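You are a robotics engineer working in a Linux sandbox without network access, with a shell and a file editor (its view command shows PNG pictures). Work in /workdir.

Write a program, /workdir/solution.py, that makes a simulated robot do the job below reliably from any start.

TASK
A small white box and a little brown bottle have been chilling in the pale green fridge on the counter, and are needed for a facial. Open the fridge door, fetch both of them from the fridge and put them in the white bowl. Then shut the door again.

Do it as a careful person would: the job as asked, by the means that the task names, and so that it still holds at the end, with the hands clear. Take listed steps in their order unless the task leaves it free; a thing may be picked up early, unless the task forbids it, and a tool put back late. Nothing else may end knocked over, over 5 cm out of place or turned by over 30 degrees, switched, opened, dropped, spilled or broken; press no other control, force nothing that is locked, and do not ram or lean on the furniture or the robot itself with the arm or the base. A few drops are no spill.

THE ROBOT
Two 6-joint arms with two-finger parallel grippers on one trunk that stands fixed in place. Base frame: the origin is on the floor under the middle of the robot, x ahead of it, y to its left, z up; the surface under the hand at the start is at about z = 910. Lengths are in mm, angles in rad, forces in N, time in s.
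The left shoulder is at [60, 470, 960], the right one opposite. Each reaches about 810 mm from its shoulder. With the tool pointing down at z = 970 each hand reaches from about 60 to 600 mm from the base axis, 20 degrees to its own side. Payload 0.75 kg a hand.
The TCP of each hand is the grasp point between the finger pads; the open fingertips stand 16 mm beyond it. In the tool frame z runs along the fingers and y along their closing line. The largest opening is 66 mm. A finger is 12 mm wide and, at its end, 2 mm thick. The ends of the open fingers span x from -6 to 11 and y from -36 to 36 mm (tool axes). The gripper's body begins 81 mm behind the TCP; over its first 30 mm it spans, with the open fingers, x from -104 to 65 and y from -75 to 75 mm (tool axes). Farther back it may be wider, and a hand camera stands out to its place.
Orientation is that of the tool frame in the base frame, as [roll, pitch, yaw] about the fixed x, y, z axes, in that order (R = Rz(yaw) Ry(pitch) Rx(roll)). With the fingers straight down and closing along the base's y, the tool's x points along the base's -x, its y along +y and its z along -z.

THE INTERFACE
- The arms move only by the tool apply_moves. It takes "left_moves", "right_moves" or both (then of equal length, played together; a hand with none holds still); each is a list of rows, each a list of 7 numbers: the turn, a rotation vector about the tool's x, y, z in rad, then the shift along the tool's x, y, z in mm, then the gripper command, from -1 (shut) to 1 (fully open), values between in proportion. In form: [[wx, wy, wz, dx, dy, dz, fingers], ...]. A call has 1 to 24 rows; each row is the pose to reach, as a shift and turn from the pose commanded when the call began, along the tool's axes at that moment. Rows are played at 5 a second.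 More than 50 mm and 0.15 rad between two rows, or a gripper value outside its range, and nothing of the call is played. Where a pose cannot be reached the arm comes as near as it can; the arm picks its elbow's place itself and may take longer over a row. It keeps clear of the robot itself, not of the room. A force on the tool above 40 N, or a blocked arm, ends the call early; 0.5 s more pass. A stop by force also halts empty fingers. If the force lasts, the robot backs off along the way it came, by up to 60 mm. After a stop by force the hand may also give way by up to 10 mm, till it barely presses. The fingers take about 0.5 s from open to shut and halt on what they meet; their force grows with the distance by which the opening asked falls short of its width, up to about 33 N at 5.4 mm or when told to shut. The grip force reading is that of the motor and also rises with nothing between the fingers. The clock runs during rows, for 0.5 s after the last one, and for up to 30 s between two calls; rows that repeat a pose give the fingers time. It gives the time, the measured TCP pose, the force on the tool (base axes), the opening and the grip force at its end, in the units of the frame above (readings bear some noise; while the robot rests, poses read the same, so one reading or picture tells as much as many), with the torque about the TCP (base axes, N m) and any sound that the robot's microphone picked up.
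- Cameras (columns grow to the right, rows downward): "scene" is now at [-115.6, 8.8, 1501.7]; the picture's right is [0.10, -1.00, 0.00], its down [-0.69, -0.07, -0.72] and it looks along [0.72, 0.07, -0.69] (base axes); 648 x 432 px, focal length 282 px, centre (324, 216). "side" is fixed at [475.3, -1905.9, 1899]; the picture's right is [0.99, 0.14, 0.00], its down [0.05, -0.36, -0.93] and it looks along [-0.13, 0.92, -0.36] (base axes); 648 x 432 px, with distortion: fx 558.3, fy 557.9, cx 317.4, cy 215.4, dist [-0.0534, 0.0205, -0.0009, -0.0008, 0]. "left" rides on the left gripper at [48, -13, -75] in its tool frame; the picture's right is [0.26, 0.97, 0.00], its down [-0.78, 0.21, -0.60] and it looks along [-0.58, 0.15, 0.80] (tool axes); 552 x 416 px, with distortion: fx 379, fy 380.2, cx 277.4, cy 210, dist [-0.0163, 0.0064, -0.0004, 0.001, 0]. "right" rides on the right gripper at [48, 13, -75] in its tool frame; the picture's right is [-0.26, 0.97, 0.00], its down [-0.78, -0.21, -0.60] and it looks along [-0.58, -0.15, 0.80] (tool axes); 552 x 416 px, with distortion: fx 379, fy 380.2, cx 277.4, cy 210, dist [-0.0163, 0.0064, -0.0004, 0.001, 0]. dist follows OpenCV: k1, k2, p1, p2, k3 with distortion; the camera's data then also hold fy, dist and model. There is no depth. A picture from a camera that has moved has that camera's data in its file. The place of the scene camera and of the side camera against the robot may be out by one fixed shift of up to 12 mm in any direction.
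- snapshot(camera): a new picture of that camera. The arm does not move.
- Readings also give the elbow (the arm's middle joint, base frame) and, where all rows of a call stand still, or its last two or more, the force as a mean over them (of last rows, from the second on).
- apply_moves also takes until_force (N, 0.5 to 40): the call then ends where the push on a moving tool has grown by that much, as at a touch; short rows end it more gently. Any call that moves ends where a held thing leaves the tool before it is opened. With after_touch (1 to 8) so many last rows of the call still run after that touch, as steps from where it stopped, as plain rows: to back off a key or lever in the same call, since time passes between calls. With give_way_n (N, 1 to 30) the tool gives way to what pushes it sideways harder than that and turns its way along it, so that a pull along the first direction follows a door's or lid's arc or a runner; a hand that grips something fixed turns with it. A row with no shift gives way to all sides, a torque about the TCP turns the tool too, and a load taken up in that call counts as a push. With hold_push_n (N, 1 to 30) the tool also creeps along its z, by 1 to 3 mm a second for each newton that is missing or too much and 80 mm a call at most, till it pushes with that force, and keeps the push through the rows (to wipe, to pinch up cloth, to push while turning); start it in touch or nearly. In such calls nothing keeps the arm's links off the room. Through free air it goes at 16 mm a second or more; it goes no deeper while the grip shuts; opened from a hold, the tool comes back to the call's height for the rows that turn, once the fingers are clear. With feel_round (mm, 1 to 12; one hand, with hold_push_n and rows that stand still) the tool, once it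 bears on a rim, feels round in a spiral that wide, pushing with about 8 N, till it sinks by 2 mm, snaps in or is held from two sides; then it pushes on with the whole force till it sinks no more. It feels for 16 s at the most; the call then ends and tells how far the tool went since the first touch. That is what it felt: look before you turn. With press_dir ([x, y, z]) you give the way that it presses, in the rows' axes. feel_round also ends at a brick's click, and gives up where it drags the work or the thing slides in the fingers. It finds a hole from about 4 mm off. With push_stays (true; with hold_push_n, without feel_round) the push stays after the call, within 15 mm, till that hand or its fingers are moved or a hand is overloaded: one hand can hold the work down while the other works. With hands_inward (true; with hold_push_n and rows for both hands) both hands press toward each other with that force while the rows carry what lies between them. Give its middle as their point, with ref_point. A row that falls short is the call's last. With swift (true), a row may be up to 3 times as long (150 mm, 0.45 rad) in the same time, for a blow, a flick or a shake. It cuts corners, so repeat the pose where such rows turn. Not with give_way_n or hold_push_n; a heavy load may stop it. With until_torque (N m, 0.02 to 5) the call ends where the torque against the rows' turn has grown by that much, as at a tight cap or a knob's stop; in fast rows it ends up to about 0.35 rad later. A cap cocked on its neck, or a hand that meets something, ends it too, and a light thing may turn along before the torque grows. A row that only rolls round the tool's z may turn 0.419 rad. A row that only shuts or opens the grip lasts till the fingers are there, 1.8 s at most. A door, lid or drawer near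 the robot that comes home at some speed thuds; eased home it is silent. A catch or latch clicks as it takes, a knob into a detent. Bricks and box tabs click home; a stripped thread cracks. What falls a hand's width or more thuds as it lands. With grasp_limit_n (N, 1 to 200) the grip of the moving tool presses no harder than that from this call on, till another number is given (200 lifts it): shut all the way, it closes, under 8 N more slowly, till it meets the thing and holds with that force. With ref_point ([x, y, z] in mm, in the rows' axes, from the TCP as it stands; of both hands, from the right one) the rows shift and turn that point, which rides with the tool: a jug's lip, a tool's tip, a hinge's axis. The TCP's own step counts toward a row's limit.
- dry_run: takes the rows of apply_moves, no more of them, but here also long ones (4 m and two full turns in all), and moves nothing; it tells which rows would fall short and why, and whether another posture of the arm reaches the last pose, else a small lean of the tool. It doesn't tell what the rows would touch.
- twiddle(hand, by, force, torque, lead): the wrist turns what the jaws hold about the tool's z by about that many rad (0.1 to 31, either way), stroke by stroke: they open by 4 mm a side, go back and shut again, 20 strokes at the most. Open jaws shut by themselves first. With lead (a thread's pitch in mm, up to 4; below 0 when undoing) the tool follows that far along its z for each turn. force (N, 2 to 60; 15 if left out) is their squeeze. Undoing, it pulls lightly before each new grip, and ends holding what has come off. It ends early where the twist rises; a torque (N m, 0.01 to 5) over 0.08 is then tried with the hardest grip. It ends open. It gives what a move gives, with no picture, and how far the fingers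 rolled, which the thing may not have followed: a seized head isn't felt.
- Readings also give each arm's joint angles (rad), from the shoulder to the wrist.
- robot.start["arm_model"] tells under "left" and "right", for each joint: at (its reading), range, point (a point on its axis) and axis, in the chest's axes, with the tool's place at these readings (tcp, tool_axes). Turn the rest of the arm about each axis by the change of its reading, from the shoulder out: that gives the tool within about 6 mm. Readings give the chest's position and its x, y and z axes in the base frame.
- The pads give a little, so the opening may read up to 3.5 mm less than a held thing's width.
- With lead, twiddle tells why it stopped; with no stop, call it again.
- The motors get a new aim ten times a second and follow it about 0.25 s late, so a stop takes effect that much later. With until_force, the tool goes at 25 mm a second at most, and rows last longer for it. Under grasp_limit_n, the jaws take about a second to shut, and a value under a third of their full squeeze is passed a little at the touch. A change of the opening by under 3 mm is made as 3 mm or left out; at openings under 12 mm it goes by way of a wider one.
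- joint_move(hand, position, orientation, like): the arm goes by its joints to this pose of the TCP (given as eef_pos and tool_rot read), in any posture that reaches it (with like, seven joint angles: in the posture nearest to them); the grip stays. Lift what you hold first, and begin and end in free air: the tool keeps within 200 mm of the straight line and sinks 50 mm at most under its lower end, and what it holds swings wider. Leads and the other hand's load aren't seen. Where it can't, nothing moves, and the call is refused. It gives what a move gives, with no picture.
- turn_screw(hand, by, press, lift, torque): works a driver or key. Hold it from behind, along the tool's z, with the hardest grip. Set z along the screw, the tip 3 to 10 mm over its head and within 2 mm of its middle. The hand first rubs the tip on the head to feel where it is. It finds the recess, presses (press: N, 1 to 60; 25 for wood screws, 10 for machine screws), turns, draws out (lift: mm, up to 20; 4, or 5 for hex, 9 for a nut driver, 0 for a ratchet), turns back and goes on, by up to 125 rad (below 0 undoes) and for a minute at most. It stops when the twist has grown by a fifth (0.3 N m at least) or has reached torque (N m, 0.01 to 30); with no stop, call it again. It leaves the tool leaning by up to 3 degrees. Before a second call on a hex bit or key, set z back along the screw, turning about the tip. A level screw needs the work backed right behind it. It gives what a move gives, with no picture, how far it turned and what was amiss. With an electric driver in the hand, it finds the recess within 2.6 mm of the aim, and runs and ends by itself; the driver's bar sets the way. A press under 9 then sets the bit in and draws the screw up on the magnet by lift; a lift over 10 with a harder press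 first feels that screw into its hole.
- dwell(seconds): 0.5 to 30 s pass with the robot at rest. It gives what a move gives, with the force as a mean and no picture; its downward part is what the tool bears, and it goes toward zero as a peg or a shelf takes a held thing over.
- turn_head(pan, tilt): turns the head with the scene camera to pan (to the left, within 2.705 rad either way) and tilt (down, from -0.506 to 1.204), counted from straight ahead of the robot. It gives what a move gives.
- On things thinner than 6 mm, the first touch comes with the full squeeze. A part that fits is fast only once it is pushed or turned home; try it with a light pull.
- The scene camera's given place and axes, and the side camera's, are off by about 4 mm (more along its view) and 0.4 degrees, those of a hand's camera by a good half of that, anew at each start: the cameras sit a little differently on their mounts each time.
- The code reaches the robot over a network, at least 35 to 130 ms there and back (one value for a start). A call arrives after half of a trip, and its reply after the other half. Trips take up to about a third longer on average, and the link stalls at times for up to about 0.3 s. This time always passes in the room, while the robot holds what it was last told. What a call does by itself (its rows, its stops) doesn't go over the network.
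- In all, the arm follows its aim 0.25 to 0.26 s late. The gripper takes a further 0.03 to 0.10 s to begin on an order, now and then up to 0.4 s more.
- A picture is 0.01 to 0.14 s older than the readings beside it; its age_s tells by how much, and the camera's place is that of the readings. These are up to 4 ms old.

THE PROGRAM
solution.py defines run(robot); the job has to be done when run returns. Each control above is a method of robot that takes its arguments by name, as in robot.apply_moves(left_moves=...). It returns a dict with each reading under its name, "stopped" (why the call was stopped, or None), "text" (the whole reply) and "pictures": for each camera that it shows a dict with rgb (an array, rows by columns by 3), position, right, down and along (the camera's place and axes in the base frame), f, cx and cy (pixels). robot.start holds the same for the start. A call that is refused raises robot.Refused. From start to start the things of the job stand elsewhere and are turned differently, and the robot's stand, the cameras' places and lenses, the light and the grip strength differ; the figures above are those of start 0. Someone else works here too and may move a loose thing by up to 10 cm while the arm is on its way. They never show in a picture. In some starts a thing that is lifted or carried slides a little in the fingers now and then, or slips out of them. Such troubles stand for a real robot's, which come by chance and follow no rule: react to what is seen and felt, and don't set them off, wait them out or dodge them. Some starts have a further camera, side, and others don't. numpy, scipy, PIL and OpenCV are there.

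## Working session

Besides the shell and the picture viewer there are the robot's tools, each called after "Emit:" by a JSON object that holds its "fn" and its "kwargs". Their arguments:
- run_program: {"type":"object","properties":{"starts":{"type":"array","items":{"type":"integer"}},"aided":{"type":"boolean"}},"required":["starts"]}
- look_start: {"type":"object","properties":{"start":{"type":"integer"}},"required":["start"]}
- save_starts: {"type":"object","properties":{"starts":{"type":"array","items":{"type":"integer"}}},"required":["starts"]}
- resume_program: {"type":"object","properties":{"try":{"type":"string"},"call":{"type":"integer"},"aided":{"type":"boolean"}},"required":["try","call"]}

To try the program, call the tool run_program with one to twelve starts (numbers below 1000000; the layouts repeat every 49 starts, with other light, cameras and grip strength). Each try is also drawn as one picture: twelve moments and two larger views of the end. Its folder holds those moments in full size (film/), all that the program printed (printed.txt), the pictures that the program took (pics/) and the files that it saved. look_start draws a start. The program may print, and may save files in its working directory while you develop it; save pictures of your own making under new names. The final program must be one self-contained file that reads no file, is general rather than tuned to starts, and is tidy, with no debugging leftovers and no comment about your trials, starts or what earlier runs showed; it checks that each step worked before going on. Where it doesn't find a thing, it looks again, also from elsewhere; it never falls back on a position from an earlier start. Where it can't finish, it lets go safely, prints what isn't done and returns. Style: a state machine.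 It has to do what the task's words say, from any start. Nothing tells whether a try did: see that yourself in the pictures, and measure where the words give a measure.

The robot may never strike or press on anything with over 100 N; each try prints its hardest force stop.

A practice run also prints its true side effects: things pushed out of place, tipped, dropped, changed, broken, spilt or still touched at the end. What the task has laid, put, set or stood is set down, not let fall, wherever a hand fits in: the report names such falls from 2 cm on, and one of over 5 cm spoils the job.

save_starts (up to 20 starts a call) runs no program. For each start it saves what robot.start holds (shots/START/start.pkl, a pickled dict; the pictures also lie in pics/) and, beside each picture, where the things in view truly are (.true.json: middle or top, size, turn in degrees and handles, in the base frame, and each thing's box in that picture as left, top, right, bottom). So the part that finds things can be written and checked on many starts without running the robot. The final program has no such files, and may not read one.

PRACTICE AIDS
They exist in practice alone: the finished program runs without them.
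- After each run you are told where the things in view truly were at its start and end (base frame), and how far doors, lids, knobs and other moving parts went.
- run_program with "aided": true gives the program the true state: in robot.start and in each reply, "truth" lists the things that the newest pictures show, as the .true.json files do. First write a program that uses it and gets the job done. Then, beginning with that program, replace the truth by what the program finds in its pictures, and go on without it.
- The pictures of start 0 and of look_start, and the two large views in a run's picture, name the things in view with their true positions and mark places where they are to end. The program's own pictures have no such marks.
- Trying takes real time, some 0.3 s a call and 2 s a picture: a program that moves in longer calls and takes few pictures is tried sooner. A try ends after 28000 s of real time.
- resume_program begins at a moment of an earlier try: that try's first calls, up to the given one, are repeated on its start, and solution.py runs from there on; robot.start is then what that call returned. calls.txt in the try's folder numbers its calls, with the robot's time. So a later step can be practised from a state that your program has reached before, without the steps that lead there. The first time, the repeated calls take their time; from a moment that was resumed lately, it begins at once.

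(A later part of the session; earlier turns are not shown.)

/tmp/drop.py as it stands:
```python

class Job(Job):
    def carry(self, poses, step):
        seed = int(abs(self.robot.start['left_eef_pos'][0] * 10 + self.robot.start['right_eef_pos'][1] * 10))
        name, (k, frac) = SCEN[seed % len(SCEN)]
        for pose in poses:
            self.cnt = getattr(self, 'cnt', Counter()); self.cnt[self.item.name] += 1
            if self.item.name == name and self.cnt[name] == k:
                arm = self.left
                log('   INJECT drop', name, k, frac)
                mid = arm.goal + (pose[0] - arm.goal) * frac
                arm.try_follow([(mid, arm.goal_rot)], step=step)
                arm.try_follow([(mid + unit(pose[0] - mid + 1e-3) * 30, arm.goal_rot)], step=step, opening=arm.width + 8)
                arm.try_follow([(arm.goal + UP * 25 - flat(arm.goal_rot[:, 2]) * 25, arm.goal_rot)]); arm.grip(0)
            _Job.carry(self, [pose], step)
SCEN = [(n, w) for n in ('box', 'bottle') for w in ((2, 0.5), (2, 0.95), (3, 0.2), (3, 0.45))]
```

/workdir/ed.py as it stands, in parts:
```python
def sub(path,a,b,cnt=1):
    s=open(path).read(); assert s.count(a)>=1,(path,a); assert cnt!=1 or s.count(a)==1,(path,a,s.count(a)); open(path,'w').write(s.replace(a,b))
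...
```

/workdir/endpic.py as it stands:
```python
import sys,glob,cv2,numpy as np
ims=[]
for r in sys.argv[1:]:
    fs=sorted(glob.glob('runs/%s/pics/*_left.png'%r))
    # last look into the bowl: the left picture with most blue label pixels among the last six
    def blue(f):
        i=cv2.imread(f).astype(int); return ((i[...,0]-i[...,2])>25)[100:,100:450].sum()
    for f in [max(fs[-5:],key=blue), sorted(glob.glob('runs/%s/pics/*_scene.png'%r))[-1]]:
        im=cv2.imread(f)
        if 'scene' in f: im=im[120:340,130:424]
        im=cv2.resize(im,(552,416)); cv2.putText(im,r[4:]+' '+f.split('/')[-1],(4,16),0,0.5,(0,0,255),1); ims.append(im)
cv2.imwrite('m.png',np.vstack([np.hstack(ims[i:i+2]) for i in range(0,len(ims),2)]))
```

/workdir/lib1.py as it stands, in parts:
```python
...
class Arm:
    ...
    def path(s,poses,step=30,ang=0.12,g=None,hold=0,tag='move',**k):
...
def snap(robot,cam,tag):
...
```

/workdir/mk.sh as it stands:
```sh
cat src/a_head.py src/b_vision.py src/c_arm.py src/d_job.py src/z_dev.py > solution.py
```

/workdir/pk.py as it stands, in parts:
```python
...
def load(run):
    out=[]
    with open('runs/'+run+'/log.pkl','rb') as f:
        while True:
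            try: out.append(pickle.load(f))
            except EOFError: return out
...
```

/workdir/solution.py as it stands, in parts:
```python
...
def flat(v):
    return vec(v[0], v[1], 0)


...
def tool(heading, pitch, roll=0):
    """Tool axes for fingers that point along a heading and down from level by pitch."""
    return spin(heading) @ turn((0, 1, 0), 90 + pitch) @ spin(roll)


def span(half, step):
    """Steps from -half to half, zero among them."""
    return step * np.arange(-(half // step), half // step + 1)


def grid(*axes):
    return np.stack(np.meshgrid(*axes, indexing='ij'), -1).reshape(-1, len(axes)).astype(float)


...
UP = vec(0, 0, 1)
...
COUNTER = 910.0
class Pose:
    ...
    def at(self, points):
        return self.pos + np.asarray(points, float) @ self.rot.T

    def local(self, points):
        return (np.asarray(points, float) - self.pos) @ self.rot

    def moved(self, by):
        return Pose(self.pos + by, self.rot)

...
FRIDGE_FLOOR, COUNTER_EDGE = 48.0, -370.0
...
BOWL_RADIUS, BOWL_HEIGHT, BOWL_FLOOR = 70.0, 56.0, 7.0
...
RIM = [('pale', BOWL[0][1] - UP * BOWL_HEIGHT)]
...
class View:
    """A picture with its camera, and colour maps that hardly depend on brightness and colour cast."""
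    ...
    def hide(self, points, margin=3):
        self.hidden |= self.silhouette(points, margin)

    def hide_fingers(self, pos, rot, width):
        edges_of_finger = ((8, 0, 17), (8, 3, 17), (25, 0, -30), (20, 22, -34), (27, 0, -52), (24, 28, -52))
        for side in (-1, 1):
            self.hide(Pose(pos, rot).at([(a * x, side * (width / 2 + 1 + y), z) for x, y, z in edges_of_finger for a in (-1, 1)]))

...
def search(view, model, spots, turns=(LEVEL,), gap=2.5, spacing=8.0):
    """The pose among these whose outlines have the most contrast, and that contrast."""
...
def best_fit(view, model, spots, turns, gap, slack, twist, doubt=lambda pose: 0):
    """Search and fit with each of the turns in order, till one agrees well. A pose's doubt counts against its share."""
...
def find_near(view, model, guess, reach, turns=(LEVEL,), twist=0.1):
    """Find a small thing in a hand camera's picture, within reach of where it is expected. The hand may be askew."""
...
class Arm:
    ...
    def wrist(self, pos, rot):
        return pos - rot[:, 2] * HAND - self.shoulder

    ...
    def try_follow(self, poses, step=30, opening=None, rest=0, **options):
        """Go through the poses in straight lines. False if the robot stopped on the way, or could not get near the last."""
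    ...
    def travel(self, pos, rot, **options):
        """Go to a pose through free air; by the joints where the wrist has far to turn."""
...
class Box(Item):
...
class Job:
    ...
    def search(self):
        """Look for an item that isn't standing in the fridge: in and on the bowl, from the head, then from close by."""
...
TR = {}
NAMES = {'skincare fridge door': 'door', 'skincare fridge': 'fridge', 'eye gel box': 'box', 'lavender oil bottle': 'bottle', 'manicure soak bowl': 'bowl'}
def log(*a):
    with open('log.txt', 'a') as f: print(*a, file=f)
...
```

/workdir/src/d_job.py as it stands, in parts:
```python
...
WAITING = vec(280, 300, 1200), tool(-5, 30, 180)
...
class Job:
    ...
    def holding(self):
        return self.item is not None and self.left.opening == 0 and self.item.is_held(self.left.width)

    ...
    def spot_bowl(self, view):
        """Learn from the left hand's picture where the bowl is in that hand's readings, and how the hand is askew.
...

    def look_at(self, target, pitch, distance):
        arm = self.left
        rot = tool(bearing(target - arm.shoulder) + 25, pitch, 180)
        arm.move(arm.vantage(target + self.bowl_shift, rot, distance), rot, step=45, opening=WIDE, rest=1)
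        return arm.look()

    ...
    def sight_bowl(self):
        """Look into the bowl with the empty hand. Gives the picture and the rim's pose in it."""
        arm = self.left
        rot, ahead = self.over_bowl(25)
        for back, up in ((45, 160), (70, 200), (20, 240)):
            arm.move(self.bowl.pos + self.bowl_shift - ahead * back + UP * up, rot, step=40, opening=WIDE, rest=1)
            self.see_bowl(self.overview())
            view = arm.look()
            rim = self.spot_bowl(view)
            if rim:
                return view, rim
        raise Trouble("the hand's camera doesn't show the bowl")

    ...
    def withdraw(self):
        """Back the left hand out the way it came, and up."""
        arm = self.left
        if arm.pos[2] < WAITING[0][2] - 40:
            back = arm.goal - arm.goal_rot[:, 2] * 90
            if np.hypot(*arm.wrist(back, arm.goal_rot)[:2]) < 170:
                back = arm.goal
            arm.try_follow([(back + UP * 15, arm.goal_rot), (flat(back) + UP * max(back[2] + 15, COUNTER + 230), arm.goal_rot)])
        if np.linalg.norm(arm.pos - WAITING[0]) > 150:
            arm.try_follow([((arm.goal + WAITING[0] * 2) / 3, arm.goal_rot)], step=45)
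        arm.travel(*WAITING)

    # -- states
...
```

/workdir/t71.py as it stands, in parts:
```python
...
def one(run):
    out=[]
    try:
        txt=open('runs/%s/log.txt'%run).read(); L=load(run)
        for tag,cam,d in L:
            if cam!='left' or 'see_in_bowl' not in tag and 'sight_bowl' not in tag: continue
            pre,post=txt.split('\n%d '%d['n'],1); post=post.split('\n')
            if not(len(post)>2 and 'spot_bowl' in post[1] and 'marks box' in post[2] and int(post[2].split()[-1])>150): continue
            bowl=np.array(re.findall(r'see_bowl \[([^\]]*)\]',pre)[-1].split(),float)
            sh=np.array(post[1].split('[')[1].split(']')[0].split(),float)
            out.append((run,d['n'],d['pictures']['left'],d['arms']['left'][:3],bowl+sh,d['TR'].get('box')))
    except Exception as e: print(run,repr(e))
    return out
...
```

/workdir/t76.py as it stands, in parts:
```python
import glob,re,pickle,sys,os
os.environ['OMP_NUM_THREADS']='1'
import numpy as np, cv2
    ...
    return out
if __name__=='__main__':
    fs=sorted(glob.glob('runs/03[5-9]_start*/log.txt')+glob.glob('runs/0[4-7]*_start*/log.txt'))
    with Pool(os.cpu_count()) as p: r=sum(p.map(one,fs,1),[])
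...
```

View /workdir/runs/075_start24/film.png

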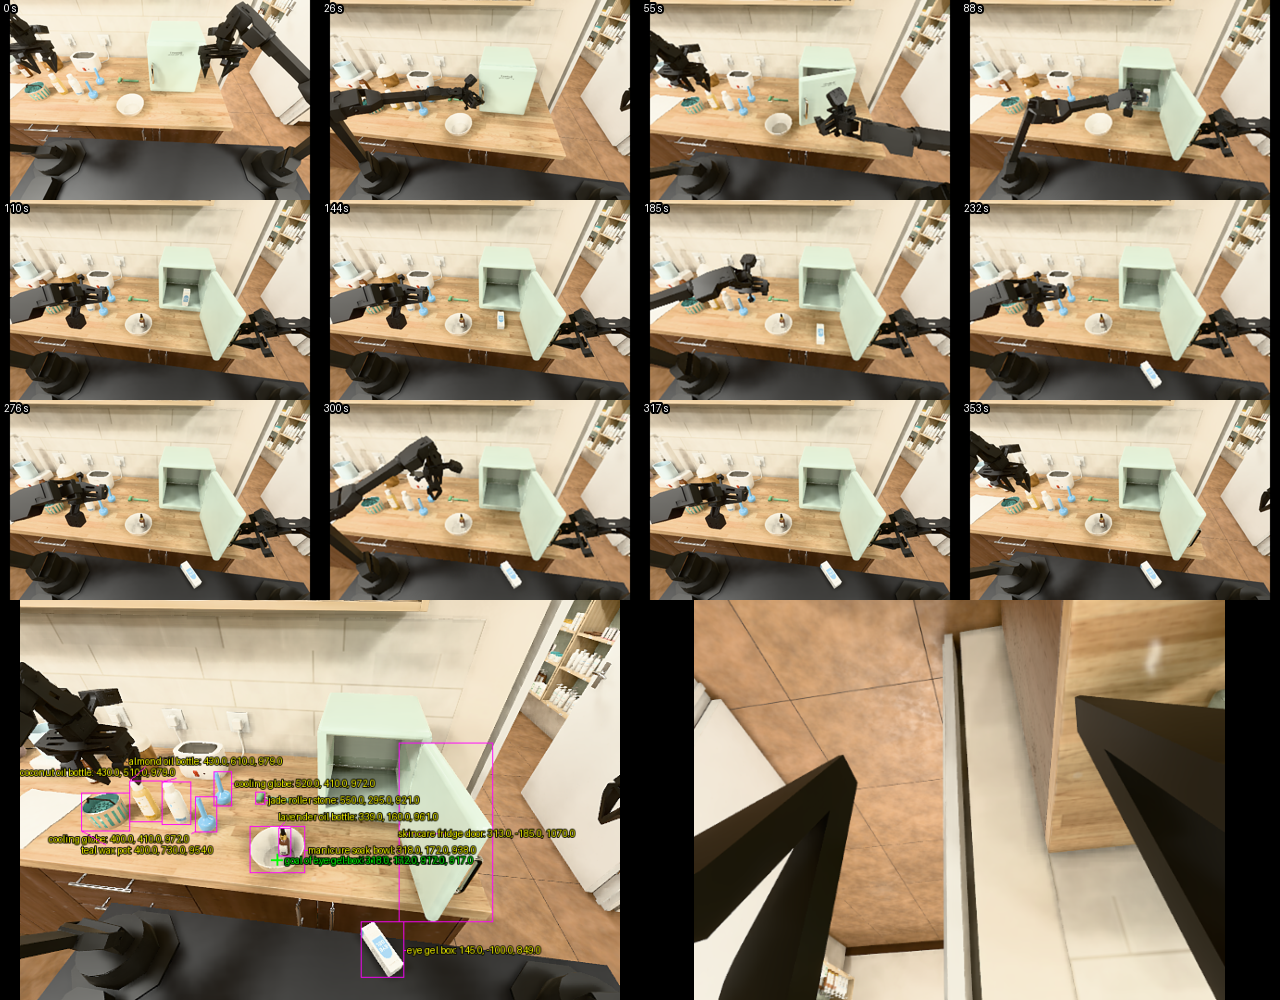

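```bash
cd /workdir && awk '/INJECT/{f=1} f' runs/075_start27/log.txt | grep -v see_anywhere | cut -c1-250 | awk '/== pick/{f=1} f' | sed -n 1,62p; python3 endpic.py 075_start27; ls runs/075_start27/pics | tail -30
```

```text
== pick
   plan box merit 9.7 -180.0 45.0 0.0 room 18 stretch 535
136 pick.travel.joint_move l t167 at [ 338.8  240.3 1158.7] err [ 58.8 -59.7 -41.3] lead [0. 0. 4.] F [ -6.9   9.6 -10.1] w 66.0 gf 0.1 q [1.03, -0.29, 0.0, 1.74, -0.68, 1.31, 1.06] 
137 pick l t169 at [299.  -22.  975.3] err [-1.7  0.1 -0.2] lead [0. 0. 4.] F [-0.5 -6.   6.8] w 66.0 gf 0.0 q [1.37, 0.56, 0.0, 1.23, -0.8, 1.28, 1.58] 
138 pick.look SNAP left door [316, -177, 1070] 93.5 | bowl [376, 226, 938] 61.0 | fridge [620, -50, 1065] -90.0 | bottle [392, 231, 961] 96.0 | box [405, -38, 926] 91.0 90|
   item [ -7.5   9.8 -20. ] [-4.4 11.3  4.3] q0.88
139 pick l t171 at [330.5 -26.  948.3] err [-2.7  0.7 -5.7] lead [0. 0. 4.] F [-6.2 22.4 -2.7] w 66.0 gf 0.0 q [1.32, 0.66, 0.0, 1.13, -0.8, 1.29, 1.58] 
140 pick.settle l t172 at [333.3 -25.9 951.9] err [ 0.1  0.8 -2.1] lead [ 2.2 -0.6  8.5] F [-6.  22.8 -3.8] w 66.0 gf 0.0 q [1.31, 0.67, 0.0, 1.12, -0.8, 1.3, 1.57] 
141 pick.look SNAP left door [316, -177, 1070] 93.5 | bowl [376, 226, 938] 61.0 | fridge [620, -50, 1065] -90.0 | bottle [392, 231, 961] 96.0 | box [405, -38, 926] 91.0 90|
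   item [ -3.3   8.6 -16.3] [-4.3  9.2  5.7] q0.92
142 pick l t173 at [357.1 -25.8 934.9] err [-1.4  2.  -0.7] lead [ 2.2 -0.6  8.5] F [-8.7 23.1 -0.2] w 66.0 gf 0.1 q [1.27, 0.73, 0.0, 1.07, -0.8, 1.29, 1.57] 
143 pick.settle l t174 at [358.9 -27.9 935.9] err [ 0.4 -0.1  0.3] lead [ 3.3 -2.2  9.1] F [-8.3 23.7 -1.1] w 66.0 gf 0.1 q [1.27, 0.73, 0.0, 1.05, -0.8, 1.28, 1.56] 
144 pick.look SNAP left door [316, -177, 1070] 93.5 | bowl [376, 226, 938] 61.0 | fridge [620, -50, 1065] -90.0 | bottle [392, 231, 961] 96.0 | box [405, -38, 926] 91.0 90|
   item [  0.1   8.2 -14. ] [-4.2  7.3  6.2] q0.79
145 pick l t176 at [377.5 -26.3 921.2] err [-2.   0.5  1.8] lead [ 3.3 -2.2  9.1] F [-9.9 23.1  2.7] w 65.7 gf 0.0 q [1.23, 0.77, 0.0, 1.03, -0.8, 1.26, 1.56] 
146 pick.grip l t179 at [380.3 -26.7 920.2] err [0.8 0.1 0.8] lead [ 3.3 -2.2  9.1] F [-4.3 10.5  0.6] w 36.0 gf 6.8 q [1.23, 0.78, 0.0, 1.02, -0.8, 1.25, 1.56] 
== lift
147 lift.carry.carry l t180 at [380.2 -25.6 933.6] err [  2.8   1.4 -15.8] lead [ 3.3 -2.2  9.1] F [-3.7 14.  -6.4] w 36.0 gf 6.2 q [1.23, 0.78, 0.0, 0.98, -0.78, 1.31, 1.5] 
148 lift.carry.carry l t182 at [ 373.1  -29.9 1024.2] err [  4.2  -2.  -15.2] lead [ 3.3 -2.2  9.1] F [-4.4 16.1 -9.7] w 36.0 gf 6.5 q [1.25, 0.77, 0.0, 0.69, -0.75, 1.53, 1.31] 
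== place
149 place.withdraw l t184 at [ 305.6  -21.8 1122.8] err [ -0.   12.6 -17.2] lead [ 3.3 -2.2  9.1] F [-4.4 19.8 -9.3] w 36.0 gf 6.1 q [1.36, 0.75, 0.0, 0.38, -0.8, 1.83, 1.16] 
150 place.withdraw l t186 at [ 293.4  177.5 1181.7] err [  4.9 -11.    1.7] lead [ 3.3 -2.2  9.1] F [  2.7 -14.6  10.1] w 36.0 gf 6.5 q [1.27, -0.09, 0.0, 1.46, -0.76, 1.61, 1.27] 
151 withdraw.travel.joint_move l t190 at [ 280.   295.8 1198.9] err [ -8.5 107.3  18.9] lead [0. 0. 4.] F [-0.1 -9.9  8.7] w 36.0 gf 6.2 q [1.27, -0.62, 0.0, 1.98, -0.95, 1.37, -1.96] 
152 place.carry.carry l t191 at [ 279.4  298.5 1093.8] err [-0.6 -1.5  2.4] lead [0. 0. 4.] F [-2.2 -4.5  6.5] w 36.0 gf 6.5 q [1.27, -0.65, 0.0, 2.35, -1.04, 1.17, -1.66] 
153 place.carry.carry l t192 at [ 281.2  272.3 1089.3] err [-1.5  1.4 -2.1] lead [0. 0. 4.] F [-4.5  7.2 -9.6] w 36.0 gf 6.8 q [1.04, -0.52, 0.0, 2.1, -0.52, 1.15, -2.2] 
154 place.overviews.overview SNAP scene door [316, -177, 1070] 93.5 | bowl [376, 226, 938] 61.0 | fridge [620, -50, 1065] -90.0 | bottle [392, 231, 961] 96.0 | box [291, 265, 1070] -101.0 6|
   see_bowl [376.6 235.1 910. ] q0.94 s0.65
155 place.look SNAP left door [316, -177, 1070] 93.5 | bowl [376, 226, 938] 61.0 | fridge [620, -50, 1065] -90.0 | bottle [392, 231, 961] 96.0 | box [291, 265, 1070] -101.0 6|
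   held [0.5 2.4 6.3] [ 6.   0.6 -9.6] q0.59
   rest (np.float64(5.4), np.float64(56.5), array([-20.9,   5.5,  90.9]), 3)
156 place.carry.carry l t195 at [ 351.8  259.9 1101. ] err [-2.6  2.  -3.3] lead [0. 0. 4.] F [-9.4  7.5 -7.2] w 36.0 gf 6.3 q [0.8, -0.31, 0.0, 1.86, -0.35, 1.13, -2.47] 
157 place.overviews.overview SNAP scene door [316, -177, 1070] 93.5 | bowl [376, 226, 938] 61.0 | fridge [620, -50, 1065] -90.0 | bottle [392, 231, 961] 96.0 | box [359, 257, 1078] -101.0 8|
   see_bowl [376.  235.2 910. ] q0.96 s0.66
158 place.look SNAP left door [316, -177, 1070] 93.5 | bowl [376, 226, 938] 61.0 | fridge [620, -50, 1065] -90.0 | bottle [392, 231, 961] 96.0 | box [359, 257, 1078] -101.0 8|
   held [-2.6  0.2  3.1] [ 2.6 11.3 -6.8] q0.40
   rest (np.float64(5.9), np.float64(46.0), array([-17.6,   2.8,  89.2]), 1)
159 place.carry.carry l t200 at [ 364.   254.8 1023.1] err [ 2.   0.5 13.5] lead [0. 0. 4.] F [-2.   4.7 10.4] w 35.6 gf 6.7 q [0.84, -0.31, 0.0, 2.22, -0.72, 0.69, -2.06] 
160 place.settle l t201 at [ 363.1  254.1 1013.1] err [ 1.1 -0.2  3.5] lead [-1.6 -0.4 -6.8] F [-0.1 -1.  16.1] w 35.6 gf 6.6 q [0.85, -0.29, 0.0, 2.24, -0.75, 0.67, -2.01] 
161 place.settle l t202 at [ 362.7  254.5 1011.3] err [0.7 0.2 1.7] lead [-2.5 -0.2 -8. ] F [ 0.1  0.3 15.6] w 35.6 gf 6.3 q [0.85, -0.29, 0.0, 2.24, -0.76, 0.66, -2.0] 
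162 place.carry.carry l t203 at [364.  252.1 985.4] err [-0.9 -1.6  0.8] lead [-2.5 -0.2 -8. ] F [-0.8 -1.9 13.5] w 35.6 gf 6.3 q [0.85, -0.24, 0.0, 2.29, -0.85, 0.6, -1.89] 
163 place.grip l t205 at [362.8 253.3 976.8] err [-2.1 -0.4 -7.8] lead [-2.5 -0.2 -8. ] F [ 0.1 -1.8  8.8] w 51.5 gf 0.0 q [0.85, -0.23, 0.0, 2.3, -0.86, 0.59, -1.88] 
164 place l t206 at [ 337.2  260.4 1012.6] err [ -3.9   1.8 -22.2] lead [-2.5 -0.2 -8. ] F [  2.2   1.1 -10.9] w 51.5 gf 0.1 q [0.91, -0.35, 0.0, 2.26, -0.71, 0.76, -2.03] 
165 place.see_in_bowl.sight_bowl l t208 at [ 337.   257.6 1043.7] err [ -1.4  -2.4 -14.7] lead [-2.5 -0.2 -8. ] F [  8.9 -10.9   1.1] w 65.4 gf 0.0 q [1.05, -0.42, 0.0, 2.43, -1.36, 0.77, -1.41] 
166 see_in_bowl.sight_bowl.overview SNAP scene door [316, -177, 1070] 93.5 | bowl [376, 226, 938] 60.0 | fridge [620, -50, 1065] -90.0 | bottle [393, 230, 961] 96.0 1| box [328, 245, 979] -100.0 67|
   see_bowl [377.2 234.9 910. ] q0.97 s0.58
167 see_in_bowl.sight_bowl.look SNAP left door [316, -177, 1070] 93.5 | bowl [376, 226, 938] 60.0 | fridge [620, -50, 1065] -90.0 | bottle [393, 230, 961] 96.0 1| box [328, 245, 979] -100.0 67|
   spot_bowl [  4.8  16.8 -11.8] [-5.7  4.9  0. ] q0.80
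   marks box 5235
   across 0.49 0.02 | 0.66 0.41 | 0.76 0.60 |
== find_item
168 find_item.grip l t210 at [ 336.6  258.1 1043.3] err [ -1.8  -1.9 -15.1] lead [-2.5 -0.2 -8. ] F [ 8.1 -8.9  0.4] w 65.4 gf 0.0 q [1.05, -0.42, 0.0, 2.43, -1.36, 0.77, -1.41] 
169 find_item.withdraw l t212 at [ 337.1  258.  1117.8] err [ -1.3  -2.  -22.2] lead [-2.5 -0.2 -8. ] F [ 3.2 -0.4 -9.4] w 65.4 gf 0.0 q [1.05, -0.5, 0.0, 2.22, -1.1, 0.87, -1.79] 
170 find_item.withdraw.travel l t213 at [ 282.1  296.6 1194.5] err [ 2.1 -3.4 -5.5] lead [0. 0. 4.] F [ 4.1 -0.8 -9.9] w 65.4 gf 0.1 q [1.26, -0.62, 0.0, 2.0, -0.96, 1.35, -1.97] 
171 find_item.overviews.overview SNAP scene door [316, -177, 1070] 93.5 | bowl [376, 226, 938] 60.0 | fridge [620, -50, 1065] -90.0 | bottle [393, 230, 961] 96.0 1| box [328, 245, 979] -100.0 67|
   see_bowl [376.5 235.4 910. ] q0.88 s0.62
   see_cabinet [620.8 -37.4 910. ] 0.6 q0.60 s0.40
== clear_way
   lack -73.1
== shut_door
172 park.travel.joint_move l t216 at [ 259.2  449.9 1200.4] err [-20.8 149.9   0.4] lead [0. 0. 4.] F [ -6.8  -0.8 -14.8] w 65.4 gf 0.0 q [0.13, -0.56, 0.0, 1.62, -0.04, 1.84, 0.11] 
173 shut_door.take_handle.grip r t217 at [ 192.7 -226.8 1057. ] err [-2.7 -1.3 -5.5] lead [-0.  -0.  -0.7] F [24.4  6.4 10.6] w 11.8 gf 21.3 q [0.7, -0.77, 0.0, 2.48, 0.81, 0.78, -1.18] 
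   anchor [-1.1  4.9  0. ] shift [-21.5  -2.1   1.9] angle 95.3
145_scene.json
145_scene.png
146_left.json
146_left.png
149_scene.json
149_scene.png
151_left.json
151_left.png
158_left.json
158_left.png
161_left.json
161_left.png
164_left.json
164_left.png
176_scene.json
176_scene.png
177_left.json
177_left.png
179_scene.json
179_scene.png
180_left.json
180_left.png
189_scene.json
189_scene.png
190_left.json
190_left.png
194_scene.json
194_scene.png
214_scene.json
214_scene.png
```

View /workdir/m.png

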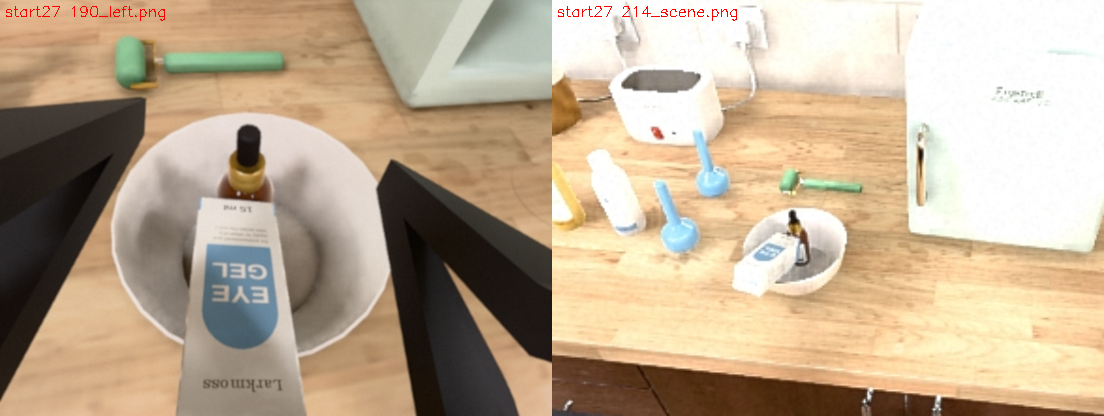

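```bash
cd /workdir && python3 mp.py 075_start27:177,180,179 ; cat mp.py; grep -n "spot_bowl" runs/075_start27/log.txt
```

```text
import sys,cv2,numpy as np,glob
ims=[]
for a in sys.argv[1:]:
    run,ns=a.split(':')
    for n in ns.split(','):
        f=sorted(glob.glob('runs/%s/pics/%s*.png'%(run,n)))[0]
        im=cv2.resize(cv2.imread(f),(460,346),interpolation=cv2.INTER_AREA)
        cv2.putText(im,run[4:]+' '+n,(4,16),0,0.5,(0,0,255),1); ims.append(im)
while len(ims)%3: ims.append(ims[0]*0)
cv2.imwrite('m.png',np.vstack([np.hstack(ims[i:i+3]) for i in range(0,len(ims),3)]))
12:   spot_bowl [  5.4  15.9 -12.7] [-5.4  5.6 -0. ] q1.00
137:   spot_bowl [  0.7  19.9 -15.4] [-4.8  4.8  0. ] q1.00
155:   spot_bowl [  5.9  16.8 -11.1] [-5.7  5.4 -0. ] q1.00
206:   spot_bowl [  6.4  15.7 -11.6] [-5.7  5.5  0. ] q1.00
272:   spot_bowl [  4.8  16.8 -11.8] [-5.7  4.9  0. ] q0.80
```

View /workdir/m.png

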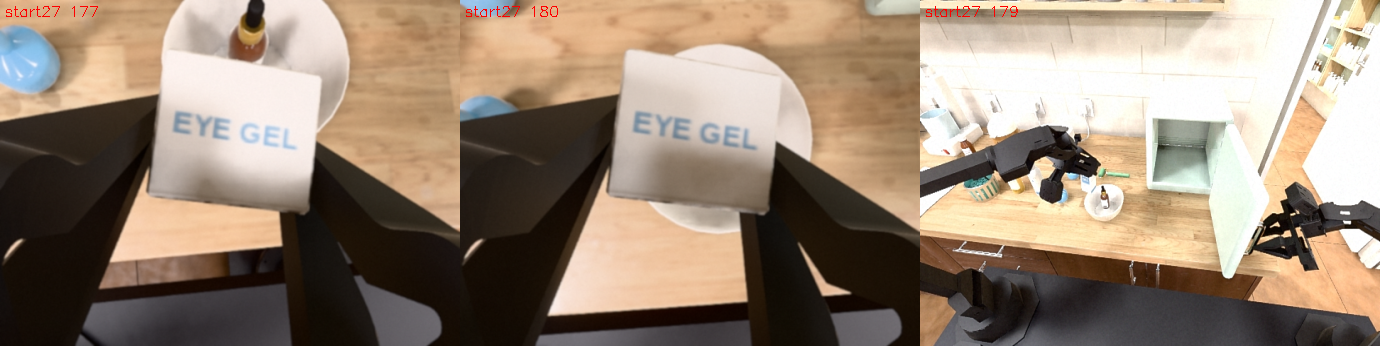

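```bash
cd /workdir && sh mk.sh && cat > t78.py <<'E'
import glob,re,pickle,sys,os
os.environ['OMP_NUM_THREADS']='1'
import numpy as np, cv2
cv2.setNumThreads(1)
import solution as S
from solution import *
from multiprocessing import Pool
def arrs(l): return [np.array([float(x) for x in a.split()]) for a in re.findall(r'\[([^\]]*)\]',l)]
def one(f):
    it=None;want={}
    for l in open(f):
        if l.startswith('   plan '):
            w=l.split(); it=w[1]; lean=float(w[5]); k=0
        if l.startswith('   spot_bowl'): shift,ask=arrs(l)[:2]
        if l.startswith('   see_bowl'):
            q,s=map(float,re.search(r'q(\S+) s(\S+)',l).groups())
            if q>0.6 and s>0.3: bowl=arrs(l)[0]
        if 'place.look SNAP left' in l: snap=l
        if l.startswith('   held') and it=='box':
            k+=1
            want[int(snap.split()[0])]=(lean,k,shift,ask,bowl,*arrs(l),float(l.split('q')[-1]))
    out=[]
    if not want: return out
    fp=open(f[:-3]+'pkl','rb')
    while True:
        try: tag,cam,d=pickle.load(fp)
        except Exception: break
        if d['n'] not in want or not d.get('truth'): continue
        if not any(x['name']=='eye gel box' for x in d['truth']): continue
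        lean,k,shift,ask,bowl,hp,he,hq=want[d['n']]
        if f[5:8] in ('072',) : continue
        view=View(d['pictures']['left']); pos,rot,width,_=d['arms']['left']
        item=Box()
        seen=Pose(pos+rot@hp, rot@tool(0,lean,180).T@Rotation.from_euler('zyx',he,degrees=True).as_matrix())
        view.hide(seen.at(item.hull-UP*item.grip_height),12); view.hide_fingers(pos,rot,width)
        mid=seen.at(-UP*item.grip_height)
        A=Rotation.from_rotvec(ask/57.3).as_matrix()
        est=A.T@(mid-pos)+pos-shift-bowl
        rim=Pose(bowl+UP*BOWL_HEIGHT)
        r,q=find_near(view,RIM,rim.moved(shift),45)
        est2=r.local(mid)+UP*BOWL_HEIGHT
        r3,q3=best_fit(view,RIM,rim.pos+shift+grid(span(36,3),span(36,3),span(10,10)),[A],5,8,(1.5,1.5,0.1))
        est3=r3.local(mid)+UP*BOWL_HEIGHT
        true=np.array(d['TR']['box']['centre'])-np.array(d['TR']['bowl']['centre'])+UP*28
        pitch=np.degrees(np.arcsin(-rot[2,2]))
        out.append((f[5:-8],k,pitch,est-true,est2-true,q,Pose(r.pos,A.T@r.rot).lean,est3-true,q3,hq))
    return out
if __name__=='__main__':
    fs=sorted(glob.glob('runs/03[5-9]_start*/log.txt')+glob.glob('runs/0[4-7]*_start*/log.txt'))
    with Pool(2) as p: r=sum(p.map(one,fs,1),[])
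    pickle.dump(r,open('rimfits.pkl','wb')); print(len(r))
    for x in sorted(r,key=lambda x:x[2]):
        if x[2]>28: print(x[0],x[1],'%.0f'%x[2],x[3],'|',x[4],'q%.2f t%.0f'%x[5:7],'|',x[7],'q%.2f'%x[8],'hq',x[9])
E
time timeout 570 python3 t78.py
```

```text
179
043_start325 2 28 [22.2  1.   9.5] | [-10.7 -14.6  21.6] q0.60 t12 | [20.8 -3.6  9.5] q0.55 hq 0.41
075_start9 2 29 [-1.7 -1.7  1. ] | [-19.4  -3.4   7. ] q0.52 t8 | [-3.1  0.8  4.6] q0.51 hq 0.65
075_start40 2 29 [0.5 1.9 0.7] | [-21.7 -16.4   8.3] q0.57 t12 | [-2.9  1.5  1.6] q0.54 hq 0.57
075_start5 2 30 [-1.1 -2.4 -0.3] | [-20.6  -2.5  12.7] q0.56 t10 | [ 1.5 -0.9  3.7] q0.51 hq 0.62
035_start13 1 36 [ 2.6 -6.1  0.5] | [-12.1   7.6  15.6] q0.46 t10 | [ 4.7 -2.8  6. ] q0.42 hq 0.5
059_start1289 2 36 [ 0.2 -2.6  8.2] | [-19.1   3.1  13.6] q0.50 t8 | [-0.1  1.2 11.7] q0.49 hq 0.78
036_start23 2 36 [-3.9 -9.   6.9] | [-17.5   6.8  17. ] q0.55 t7 | [-0.4  0.2 12.1] q0.51 hq 0.73
047_start3 2 36 [-8.9  1.6  9.8] | [-8.6 20.1 37.4] q0.16 t5 | [-8.4  1.2 19.4] q0.15 hq 0.48
052_start27 2 37 [  6.3 -13.6  14.7] | [-2.   3.3 25.7] q0.58 t5 | [11.1 -1.1 17.3] q0.56 hq 0.59
035_start25 2 42 [9.7 0.  2.4] | [-17.1  -8.7  14. ] q0.46 t9 | [ 4.1 -0.5  7.1] q0.44 hq 0.46
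075_start2 2 42 [ 1.1  8.6 -3.7] | [ -2.3 -11.2  -4.3] q0.59 t5 | [ 3.1 -1.6  1.3] q0.58 hq 0.64
052_start2 2 43 [-0.1  8.7  3.9] | [-2.2  7.1  8.8] q0.57 t4 | [ 2.2 -1.3  9. ] q0.57 hq 0.59
075_start2 1 43 [ 4.5  8.  -2.2] | [-4.7 -5.4 -6. ] q0.58 t3 | [ 0.7 -1.4 -1.2] q0.57 hq 0.62
052_start2 1 45 [2.7 8.7 5.4] | [-3.9  2.7 -2.5] q0.48 t4 | [-0.3 -2.2  8. ] q0.47 hq 0.54
035_start9 1 45 [ -0.2 -10.4  10.9] | [-0.   4.7 10.8] q0.54 t5 | [-1.2 -6.9  8.5] q0.53 hq 0.47
044_start45 1 45 [1.7 1.5 7.8] | [-17.3  -4.1   7.2] q0.87 t5 | [-2.3 -0.7  8.1] q0.84 hq 0.56
052_start27 1 46 [-47.    1.2   2.5] | [-37.8   7.3   1.9] q0.99 t1 | [-38.    6.7   1.8] q0.99 hq 0.4
035_start15 1 46 [-2.4 -4.   8.3] | [-13.2  -3.7   6.9] q0.77 t4 | [-4.2 -1.3  6.5] q0.74 hq 0.43
035_start13 3 47 [  0.2 -10.2   0.3] | [-8.4 10.4 14.8] q0.48 t8 | [ 5.9 -0.8  7. ] q0.47 hq 0.48
044_start45 2 48 [2.9 2.3 7.1] | [-0.3 -2.7  6.8] q0.50 t1 | [1.1 0.3 7.2] q0.51 hq 0.42
074_start3239 2 50 [11.5 -7.9 -8.1] | [ 52.7   7.9 -34.5] q0.33 t16 | [ 39.9 -17.3  -1.1] q0.27 hq 0.47
052_start27 4 51 [ -8.8 -14.2  12. ] | [-13.7  15.5  20.3] q0.52 t9 | [-1.8  0.6 14.2] q0.49 hq 0.48
035_start13 2 51 [-18.3 -10.8   0.4] | [  4.6  18.5 -29.6] q0.48 t11 | [-17.   -2.6   4.4] q0.42 hq 0.4
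075_start27 1 53 [-14.6 -20.9   0.8] | [  0.2 -11.    1.9] q0.58 t3 | [ -4.1 -15.5  -1.2] q0.58 hq 0.59
035_start9 2 54 [-3.5 -4.7 10. ] | [ 39.6 -41.8 -18.5] q0.22 t4 | [ 0.6 -2.7  0.2] q0.19 hq 0.46
052_start24 1 55 [12.  11.3  5.3] | [-15.6   1.3   2. ] q0.54 t6 | [-0.3  6.3  6.1] q0.52 hq 0.64
035_start15 2 56 [ 2.8 -1.2 10.1] | [-0.6 12.3  7.3] q0.54 t5 | [-0.2  3.6  8.7] q0.52 hq 0.49
035_start36 2 57 [-1.5 -9.9 12.5] | [-3.  -2.5  7.8] q0.94 t1 | [-4.1 -4.6  7.8] q0.93 hq 0.43
075_start27 2 57 [-22.  -20.    6.5] | [-30.   23.4   4. ] q0.47 t9 | [-17.5  -2.4   2.9] q0.44 hq 0.4
035_start23 2 58 [ -3.  -14.6   8.7] | [14.5  7.9 -0.1] q0.15 t3 | [3.  2.4 9.1] q0.15 hq 0.54
035_start36 3 60 [ 3.7 -4.4 13.1] | [6.7 7.  8.1] q0.89 t3 | [1.1 1.6 8.8] q0.90 hq 0.42
052_start27 3 78 [-37.8 -18.7  36.9] | [-0.3 18.  26. ] q0.64 t13 | [-32.6  -2.   26.9] q0.62 hq 0.37
035_start29 2 78 [12.4  2.7  6.7] | [6.5 8.1 4.9] q0.43 t8 | [  6.2 -10.8   7.2] q0.42 hq 0.46
real	0m42.198s
user	1m14.377s
sys	0m6.176s
```

```bash
cd /workdir && python3 - <<'E'
import pickle,numpy as np
np.set_printoptions(precision=1,suppress=True)
R=pickle.load(open('rimfits.pkl','rb'))
for lo,hi in ((0,18),(18,28),(28,90)):
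  for k in (1,2):
    X=[x for x in R if lo<=x[2]<hi and (x[1]==1)==(k==1) and x[9]>=0.38]
    if not X: continue
    a=np.array([x[3] for x in X]); q=np.array([x[8] for x in X]); b=np.array([x[7] for x in X])
    for th in (0.4,):
        c=np.where(q[:,None]>th,b,a)
        print(lo,hi,k,len(X),'used',(q>th).sum(),'old mean',a.mean(0),'rms',np.sqrt((a**2).mean(0)),'max',abs(a).max(0),'| new mean',c.mean(0),'rms',np.sqrt((c**2).mean(0)),'max',abs(c).max(0))
for x in R:
    if x[2]<28 and (np.linalg.norm(x[3][:2])>8 or np.linalg.norm(x[7][:2])>8): print(x[0],x[1],'%.0f'%x[2],x[3],'|',x[7],'q%.2f'%x[8],'hq',x[9])
E
```

```text
0 18 1 12 used 9 old mean [ 2.5 -0.9  7.7] rms [8.7 3.4 7.9] max [29.8 10.8 12.8] | new mean [ 1.5 -1.3  7.9] rms [8.6 3.5 8.1] max [29.5 10.3 13.5]
0 18 2 5 used 0 old mean [ 0.6 -0.5  7.6] rms [1.6 1.1 7.7] max [2.2 1.4 8.1] | new mean [ 0.6 -0.5  7.6] rms [1.6 1.1 7.7] max [2.2 1.4 8.1]
18 28 1 66 used 17 old mean [-0.3 -0.8  6.8] rms [6.4 2.9 7.4] max [27.7  8.7 12.4] | new mean [-0.7 -0.5  7. ] rms [7.  2.8 7.7] max [27.7  7.6 12.9]
18 28 2 62 used 9 old mean [ 0.5 -0.9  7.1] rms [5.1 3.4 7.7] max [30.9 11.5 11.5] | new mean [ 0.5 -0.7  7.4] rms [5.1 3.2 8. ] max [30.9 11.5 13.1]
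28 90 1 9 used 9 old mean [-4.5 -1.2  4.4] rms [17.   9.8  5.9] max [47.  20.9 10.9] | new mean [-5.  -2.   4.7] rms [12.9  6.6  6. ] max [38.  15.5  8.5]
28 90 2 23 used 19 old mean [ 0.  -4.4  5.8] rms [9.2 8.6 8.1] max [22.2 20.  14.7] | new mean [ 0.3 -2.   7.2] rms [8.2 4.6 8.8] max [20.8 14.6 17.3]
035_start12 1 21 [-0.3  3.7  9.4] | [31.2 21.9 22.1] q0.11 hq 0.77
035_start14 1 23 [ 1.6  4.7 10. ] | [12.4  1.8 -0.1] q0.13 hq 0.63
035_start23 1 19 [27.7 -3.9  6.5] | [-16.4   1.7  -6.8] q0.19 hq 0.66
035_start25 1 22 [ 8.2 -0.7  3.4] | [15.7 -2.2 -3.5] q0.36 hq 0.64
035_start36 1 24 [16.5 -0.7  4.5] | [19.3 -1.6  8.3] q0.53 hq 0.67
035_start45 1 21 [-1.   0.6  8.7] | [ 18.2 -28.5  -2.1] q0.05 hq 0.67
035_start45 2 22 [-1.2  0.5  7.2] | [-18.7  34.2  16.5] q0.00 hq 0.57
036_start12 1 21 [-1.4  3.9  9.5] | [31.8 14.4  0.7] q0.11 hq 0.75
043_start244 1 24 [-2.4 -4.6  6.5] | [29.4 24.7 16.4] q0.14 hq 0.62
043_start325 1 21 [ 8.5 -1.8  9.6] | [15.8 41.  -1.4] q0.06 hq 0.43
043_start330 1 23 [ 0.4 -1.7  7. ] | [-36.4 -47.9 -10.7] q0.07 hq 0.74
043_start342 1 24 [-0.  -3.6  7. ] | [28.4 24.3 15.3] q0.17 hq 0.68
043_start351 1 24 [19.1  1.6  4.5] | [22.1 -1.3 -9.1] q0.25 hq 0.77
043_start351 3 23 [18.6  2.7  5.3] | [-20.3  17.4  13.3] q0.12 hq 0.64
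043_start374 1 18 [-0.8  1.3  8.9] | [34.6 -8.9 18.6] q0.14 hq 0.73
043_start378 1 20 [-0.9 -0.8  8. ] | [-43.4 -21.9  -7.3] q0.08 hq 0.62
043_start394 1 18 [-1.5  1.  12.4] | [-30.6 -14.1   9.3] q0.14 hq 0.69
043_start395 1 18 [-2.5  1.4 10.2] | [-18.4 -29.3   4.5] q0.25 hq 0.59
044_start15 1 13 [ 29.8 -10.8  12.8] | [ 29.5 -10.3  13.5] q0.53 hq 0.52
044_start16 1 21 [-0.4  0.6  8.1] | [-45.  -41.6 -12. ] q0.07 hq 0.75
044_start244 1 24 [-1.3 -3.6  6.5] | [21.5 25.7 -6.1] q0.14 hq 0.64
044_start32 1 18 [-0.7  2.   7.6] | [-36.9 -32.8   0.1] q0.20 hq 0.7
044_start32 2 21 [-0.7  2.1  7.4] | [-37.9  18.1  17.1] q0.00 hq 0.6
044_start36 1 21 [-1.3 -3.4  6.6] | [-42.  -53.4 -14.5] q0.18 hq 0.78
044_start4 1 21 [-1.2 -0.3  7.3] | [-27.6 -39.4  -4.3] q0.04 hq 0.74
044_start8 1 22 [-3.7 -6.1  6.6] | [-22.6 -24.   14.7] q0.08 hq 0.86
044_start8 2 20 [-3.1 -4.4  7.7] | [-4.2  8.6 14.5] q0.30 hq 0.72
044_start8 1 23 [-1.  -4.3  6.2] | [  6.7 -10.1   5.8] q0.06 hq 0.74
045_start21 1 20 [-5.4 -4.5 10.6] | [10.8  3.6  2.1] q0.14 hq 0.62
045_start21 2 22 [-5.  -4.9  9.9] | [-21.9  34.2  19.8] q0.00 hq 0.62
045_start32 1 18 [-1.   2.7  7.6] | [-39.  -34.6  -3.8] q0.19 hq 0.7
045_start8 1 23 [-0.7 -4.5  5.6] | [-50.2  11.8 -18.2] q0.13 hq 0.78
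046_start11 1 21 [-0.5 -8.7  6.2] | [ 0.6 -4.9  0.3] q0.53 hq 0.68
046_start11 2 25 [ -0.9 -11.5   7.6] | [-3.1  1.8 17.2] q0.13 hq 0.64
046_start19 1 23 [ 0.7 -0.6  8.6] | [-11.7  -7.   18.5] q0.12 hq 0.67
046_start21 1 18 [-18.3  -0.2   6.2] | [-56.9  14.1  -0. ] q0.05 hq 0.72
046_start21 2 20 [-1.5  0.6  7.5] | [-23.   32.6  17.5] q0.00 hq 0.66
046_start27 1 21 [-0.7 -5.7  4.2] | [-41.6 -45.8 -21.3] q0.05 hq 0.74
046_start27 2 23 [ 0.7 -6.8  7.4] | [-22.1 -16.   -7.2] q0.08 hq 0.72
046_start36 1 21 [-1.2 -2.6  8.1] | [16.7 21.4  8.8] q0.01 hq 0.77
046_start46 1 21 [-1.5 -1.5  7. ] | [-17.8 -37.   -4.1] q0.13 hq 0.7
047_start27 1 21 [-1.7 -2.7  4.5] | [-47.3 -21.8 -21.7] q0.04 hq 0.75
047_start27 2 24 [-1.2 -4.5  9. ] | [-46.7  16.9  18.7] q0.00 hq 0.67
047_start3 1 18 [-5.9  0.4  7.6] | [-21.    4.2   8.3] q0.73 hq 0.64
047_start36 1 21 [-1.1 -2.1  7.1] | [-41.4 -52.9 -13.3] q0.17 hq 0.76
047_start36 2 22 [-0.7 -2.4  7.5] | [-24.2  15.9  17.4] q0.08 hq 0.74
052_start40 1 21 [-1.4  1.1  8.3] | [ -6.9 -33.8  -1.2] q0.13 hq 0.65
052_start5 1 24 [-2.3 -3.3  8.7] | [-27.4 -45.1  10.1] q0.21 hq 0.7
052_start9 2 23 [-0.9  0.   8.4] | [-17.3  32.3  18.4] q0.04 hq 0.65
054_start405 1 21 [-2.4 -3.5  6.6] | [ 8.7  9.  13.5] q0.08 hq 0.64
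054_start405 2 24 [30.9 -8.9 -1.8] | [-10.7 -10.6   3.1] q0.09 hq 0.55
054_start413 1 21 [-20.3   0.9   7.5] | [-62.2  22.6  -8.8] q0.16 hq 0.73
054_start413 2 23 [1.9 1.7 8.8] | [-22.   25.8   8.9] q0.08 hq 0.58
055_start351 1 24 [-2.8 -2.8  4.6] | [-54.   17.  -18.7] q0.15 hq 0.72
055_start351 2 23 [-0.2 -4.4  5.9] | [-22.   17.2  13.1] q0.10 hq 0.68
055_start405 1 21 [-1.7 -2.5  7. ] | [ 7.9  2.8 -5.1] q0.06 hq 0.62
055_start413 1 21 [-0.7  1.2  8.3] | [-36.8 -31.8   7.4] q0.10 hq 0.71
057_start1450 1 18 [-1.9  0.7  9.3] | [34.2 32.3 19.6] q0.10 hq 0.75
058_start1450 1 18 [-1.2  0.5  8.9] | [ 2.9  8.7 18.2] q0.10 hq 0.65
059_start1450 1 18 [-1.7  0.5  9.5] | [34.8 31.1 10.6] q0.10 hq 0.64
067_start3215 2 25 [-0.3 -0.5 -0.3] | [-17.4  35.5   9.9] q0.00 hq 0.65
068_start3222 1 23 [-1.8  0.4  1.8] | [30.9 18.8 -7.5] q0.09 hq 0.42
068_start3222 2 25 [-0.9  0.6 -0.8] | [-20.8  28.1  11.4] q0.19 hq 0.6
069_start3222 1 23 [-8.2  1.4 -4.6] | [20.2 24.5  9.5] q0.14 hq 0.37
069_start3222 2 22 [10.4  3.  -1.9] | [-5.9 28.   3.1] q0.13 hq 0.42
074_start3239 1 26 [13.9 -7.6  1.2] | [ 38.2 -10.9 -19. ] q0.32 hq 0.55
075_start33 1 26 [-1.2  1.5 -1.8] | [ 27.   47.7 -18.1] q0.13 hq 0.66
075_start5 1 28 [-3.7 -2.1 -1.2] | [-37.1 -48.7   8.7] q0.19 hq 0.64
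```

```bash
cd /workdir && cp -r src src_075 && cat > /tmp/e.py <<'E'
import sys
sys.path.insert(0,'/workdir')
from ed import *
sub(D,"""    def look_at(self, target, pitch, distance):
""","""    def spot_bowl_past_box(self, view):
        \"\"\"The box hides most of the rim. A steep hand sees enough of it to tell where it is, though not how it tilts.\"\"\"
        arm, rim = self.left, self.bowl.pos + UP * BOWL_HEIGHT + self.bowl_shift
        seen, share = best_fit(view, RIM, rim + grid(span(36, 3), span(36, 3), span(10, 10)), [self.askew], 5, 8, (1.5, 1.5, 0.1))
        log('   past box', flat(arm.pos + (seen.pos - arm.pos) @ seen.rot - rim), 'q%.2f' % share)
        if share > 0.4:
            self.bowl_shift = self.bowl_shift + flat(arm.pos + (seen.pos - arm.pos) @ seen.rot - rim)

    def look_at(self, target, pitch, distance):
""")
sub(D,"""                self.spot_bowl(view)
            lean, pos""","""                self.spot_bowl(view)
            elif rot[2, 2] < -0.55:
                self.spot_bowl_past_box(view)
            lean, pos""")
sub(D,"""        \"\"\"Back the left hand out the way it came, and up.\"\"\"
        arm = self.left
        if arm.pos[2] < WAITING[0][2] - 40:
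            back = arm.goal - arm.goal_rot[:, 2] * 90
            if np.hypot(*arm.wrist(back, arm.goal_rot)[:2]) < 170:
                back = arm.goal
            arm.try_follow([(back + UP * 15, arm.goal_rot), (flat(back) + UP * max(back[2] + 15, COUNTER + 230), arm.goal_rot)])
        if np.linalg.norm(arm.pos - WAITING[0]) > 150:
            arm.try_follow([((arm.goal + WAITING[0] * 2) / 3, arm.goal_rot)], step=45)
        arm.travel(*WAITING)
""","""        \"\"\"Back the left hand out the way it came, and up. What it holds is kept over the counter.\"\"\"
        def over_counter(pos):
            beyond = COUNTER_EDGE + 50 - self.fridge.local(pos - self.item_shift)[0]
            return pos + self.fridge.rot[:, 0] * np.clip(beyond, 0, 90) * self.holding()

        arm, waiting = self.left, over_counter(WAITING[0])
        if arm.pos[2] < waiting[2] - 40:
            back = over_counter(arm.goal - arm.goal_rot[:, 2] * 90)
            if np.hypot(*arm.wrist(back, arm.goal_rot)[:2]) < 170:
                back = arm.goal
            arm.try_follow([(back + UP * 15, arm.goal_rot), (flat(back) + UP * max(back[2] + 15, COUNTER + 230), arm.goal_rot)])
        if np.linalg.norm(arm.pos - waiting) > 150:
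            arm.try_follow([((arm.goal + waiting * 2) / 3, arm.goal_rot)], step=45)
        arm.travel(waiting, WAITING[1])
""")
E
python3 /tmp/e.py && sh mk.sh && cat /tmp/drop.py >> solution.py && python3 -c "import solution" && grep -n "withdraw()" src/d_job.py
```

```text
732:                self.withdraw()
772:        self.withdraw()
796:        self.withdraw()
816:        self.withdraw()
890:            self.withdraw()
930:        self.withdraw()
979:            self.withdraw()
```

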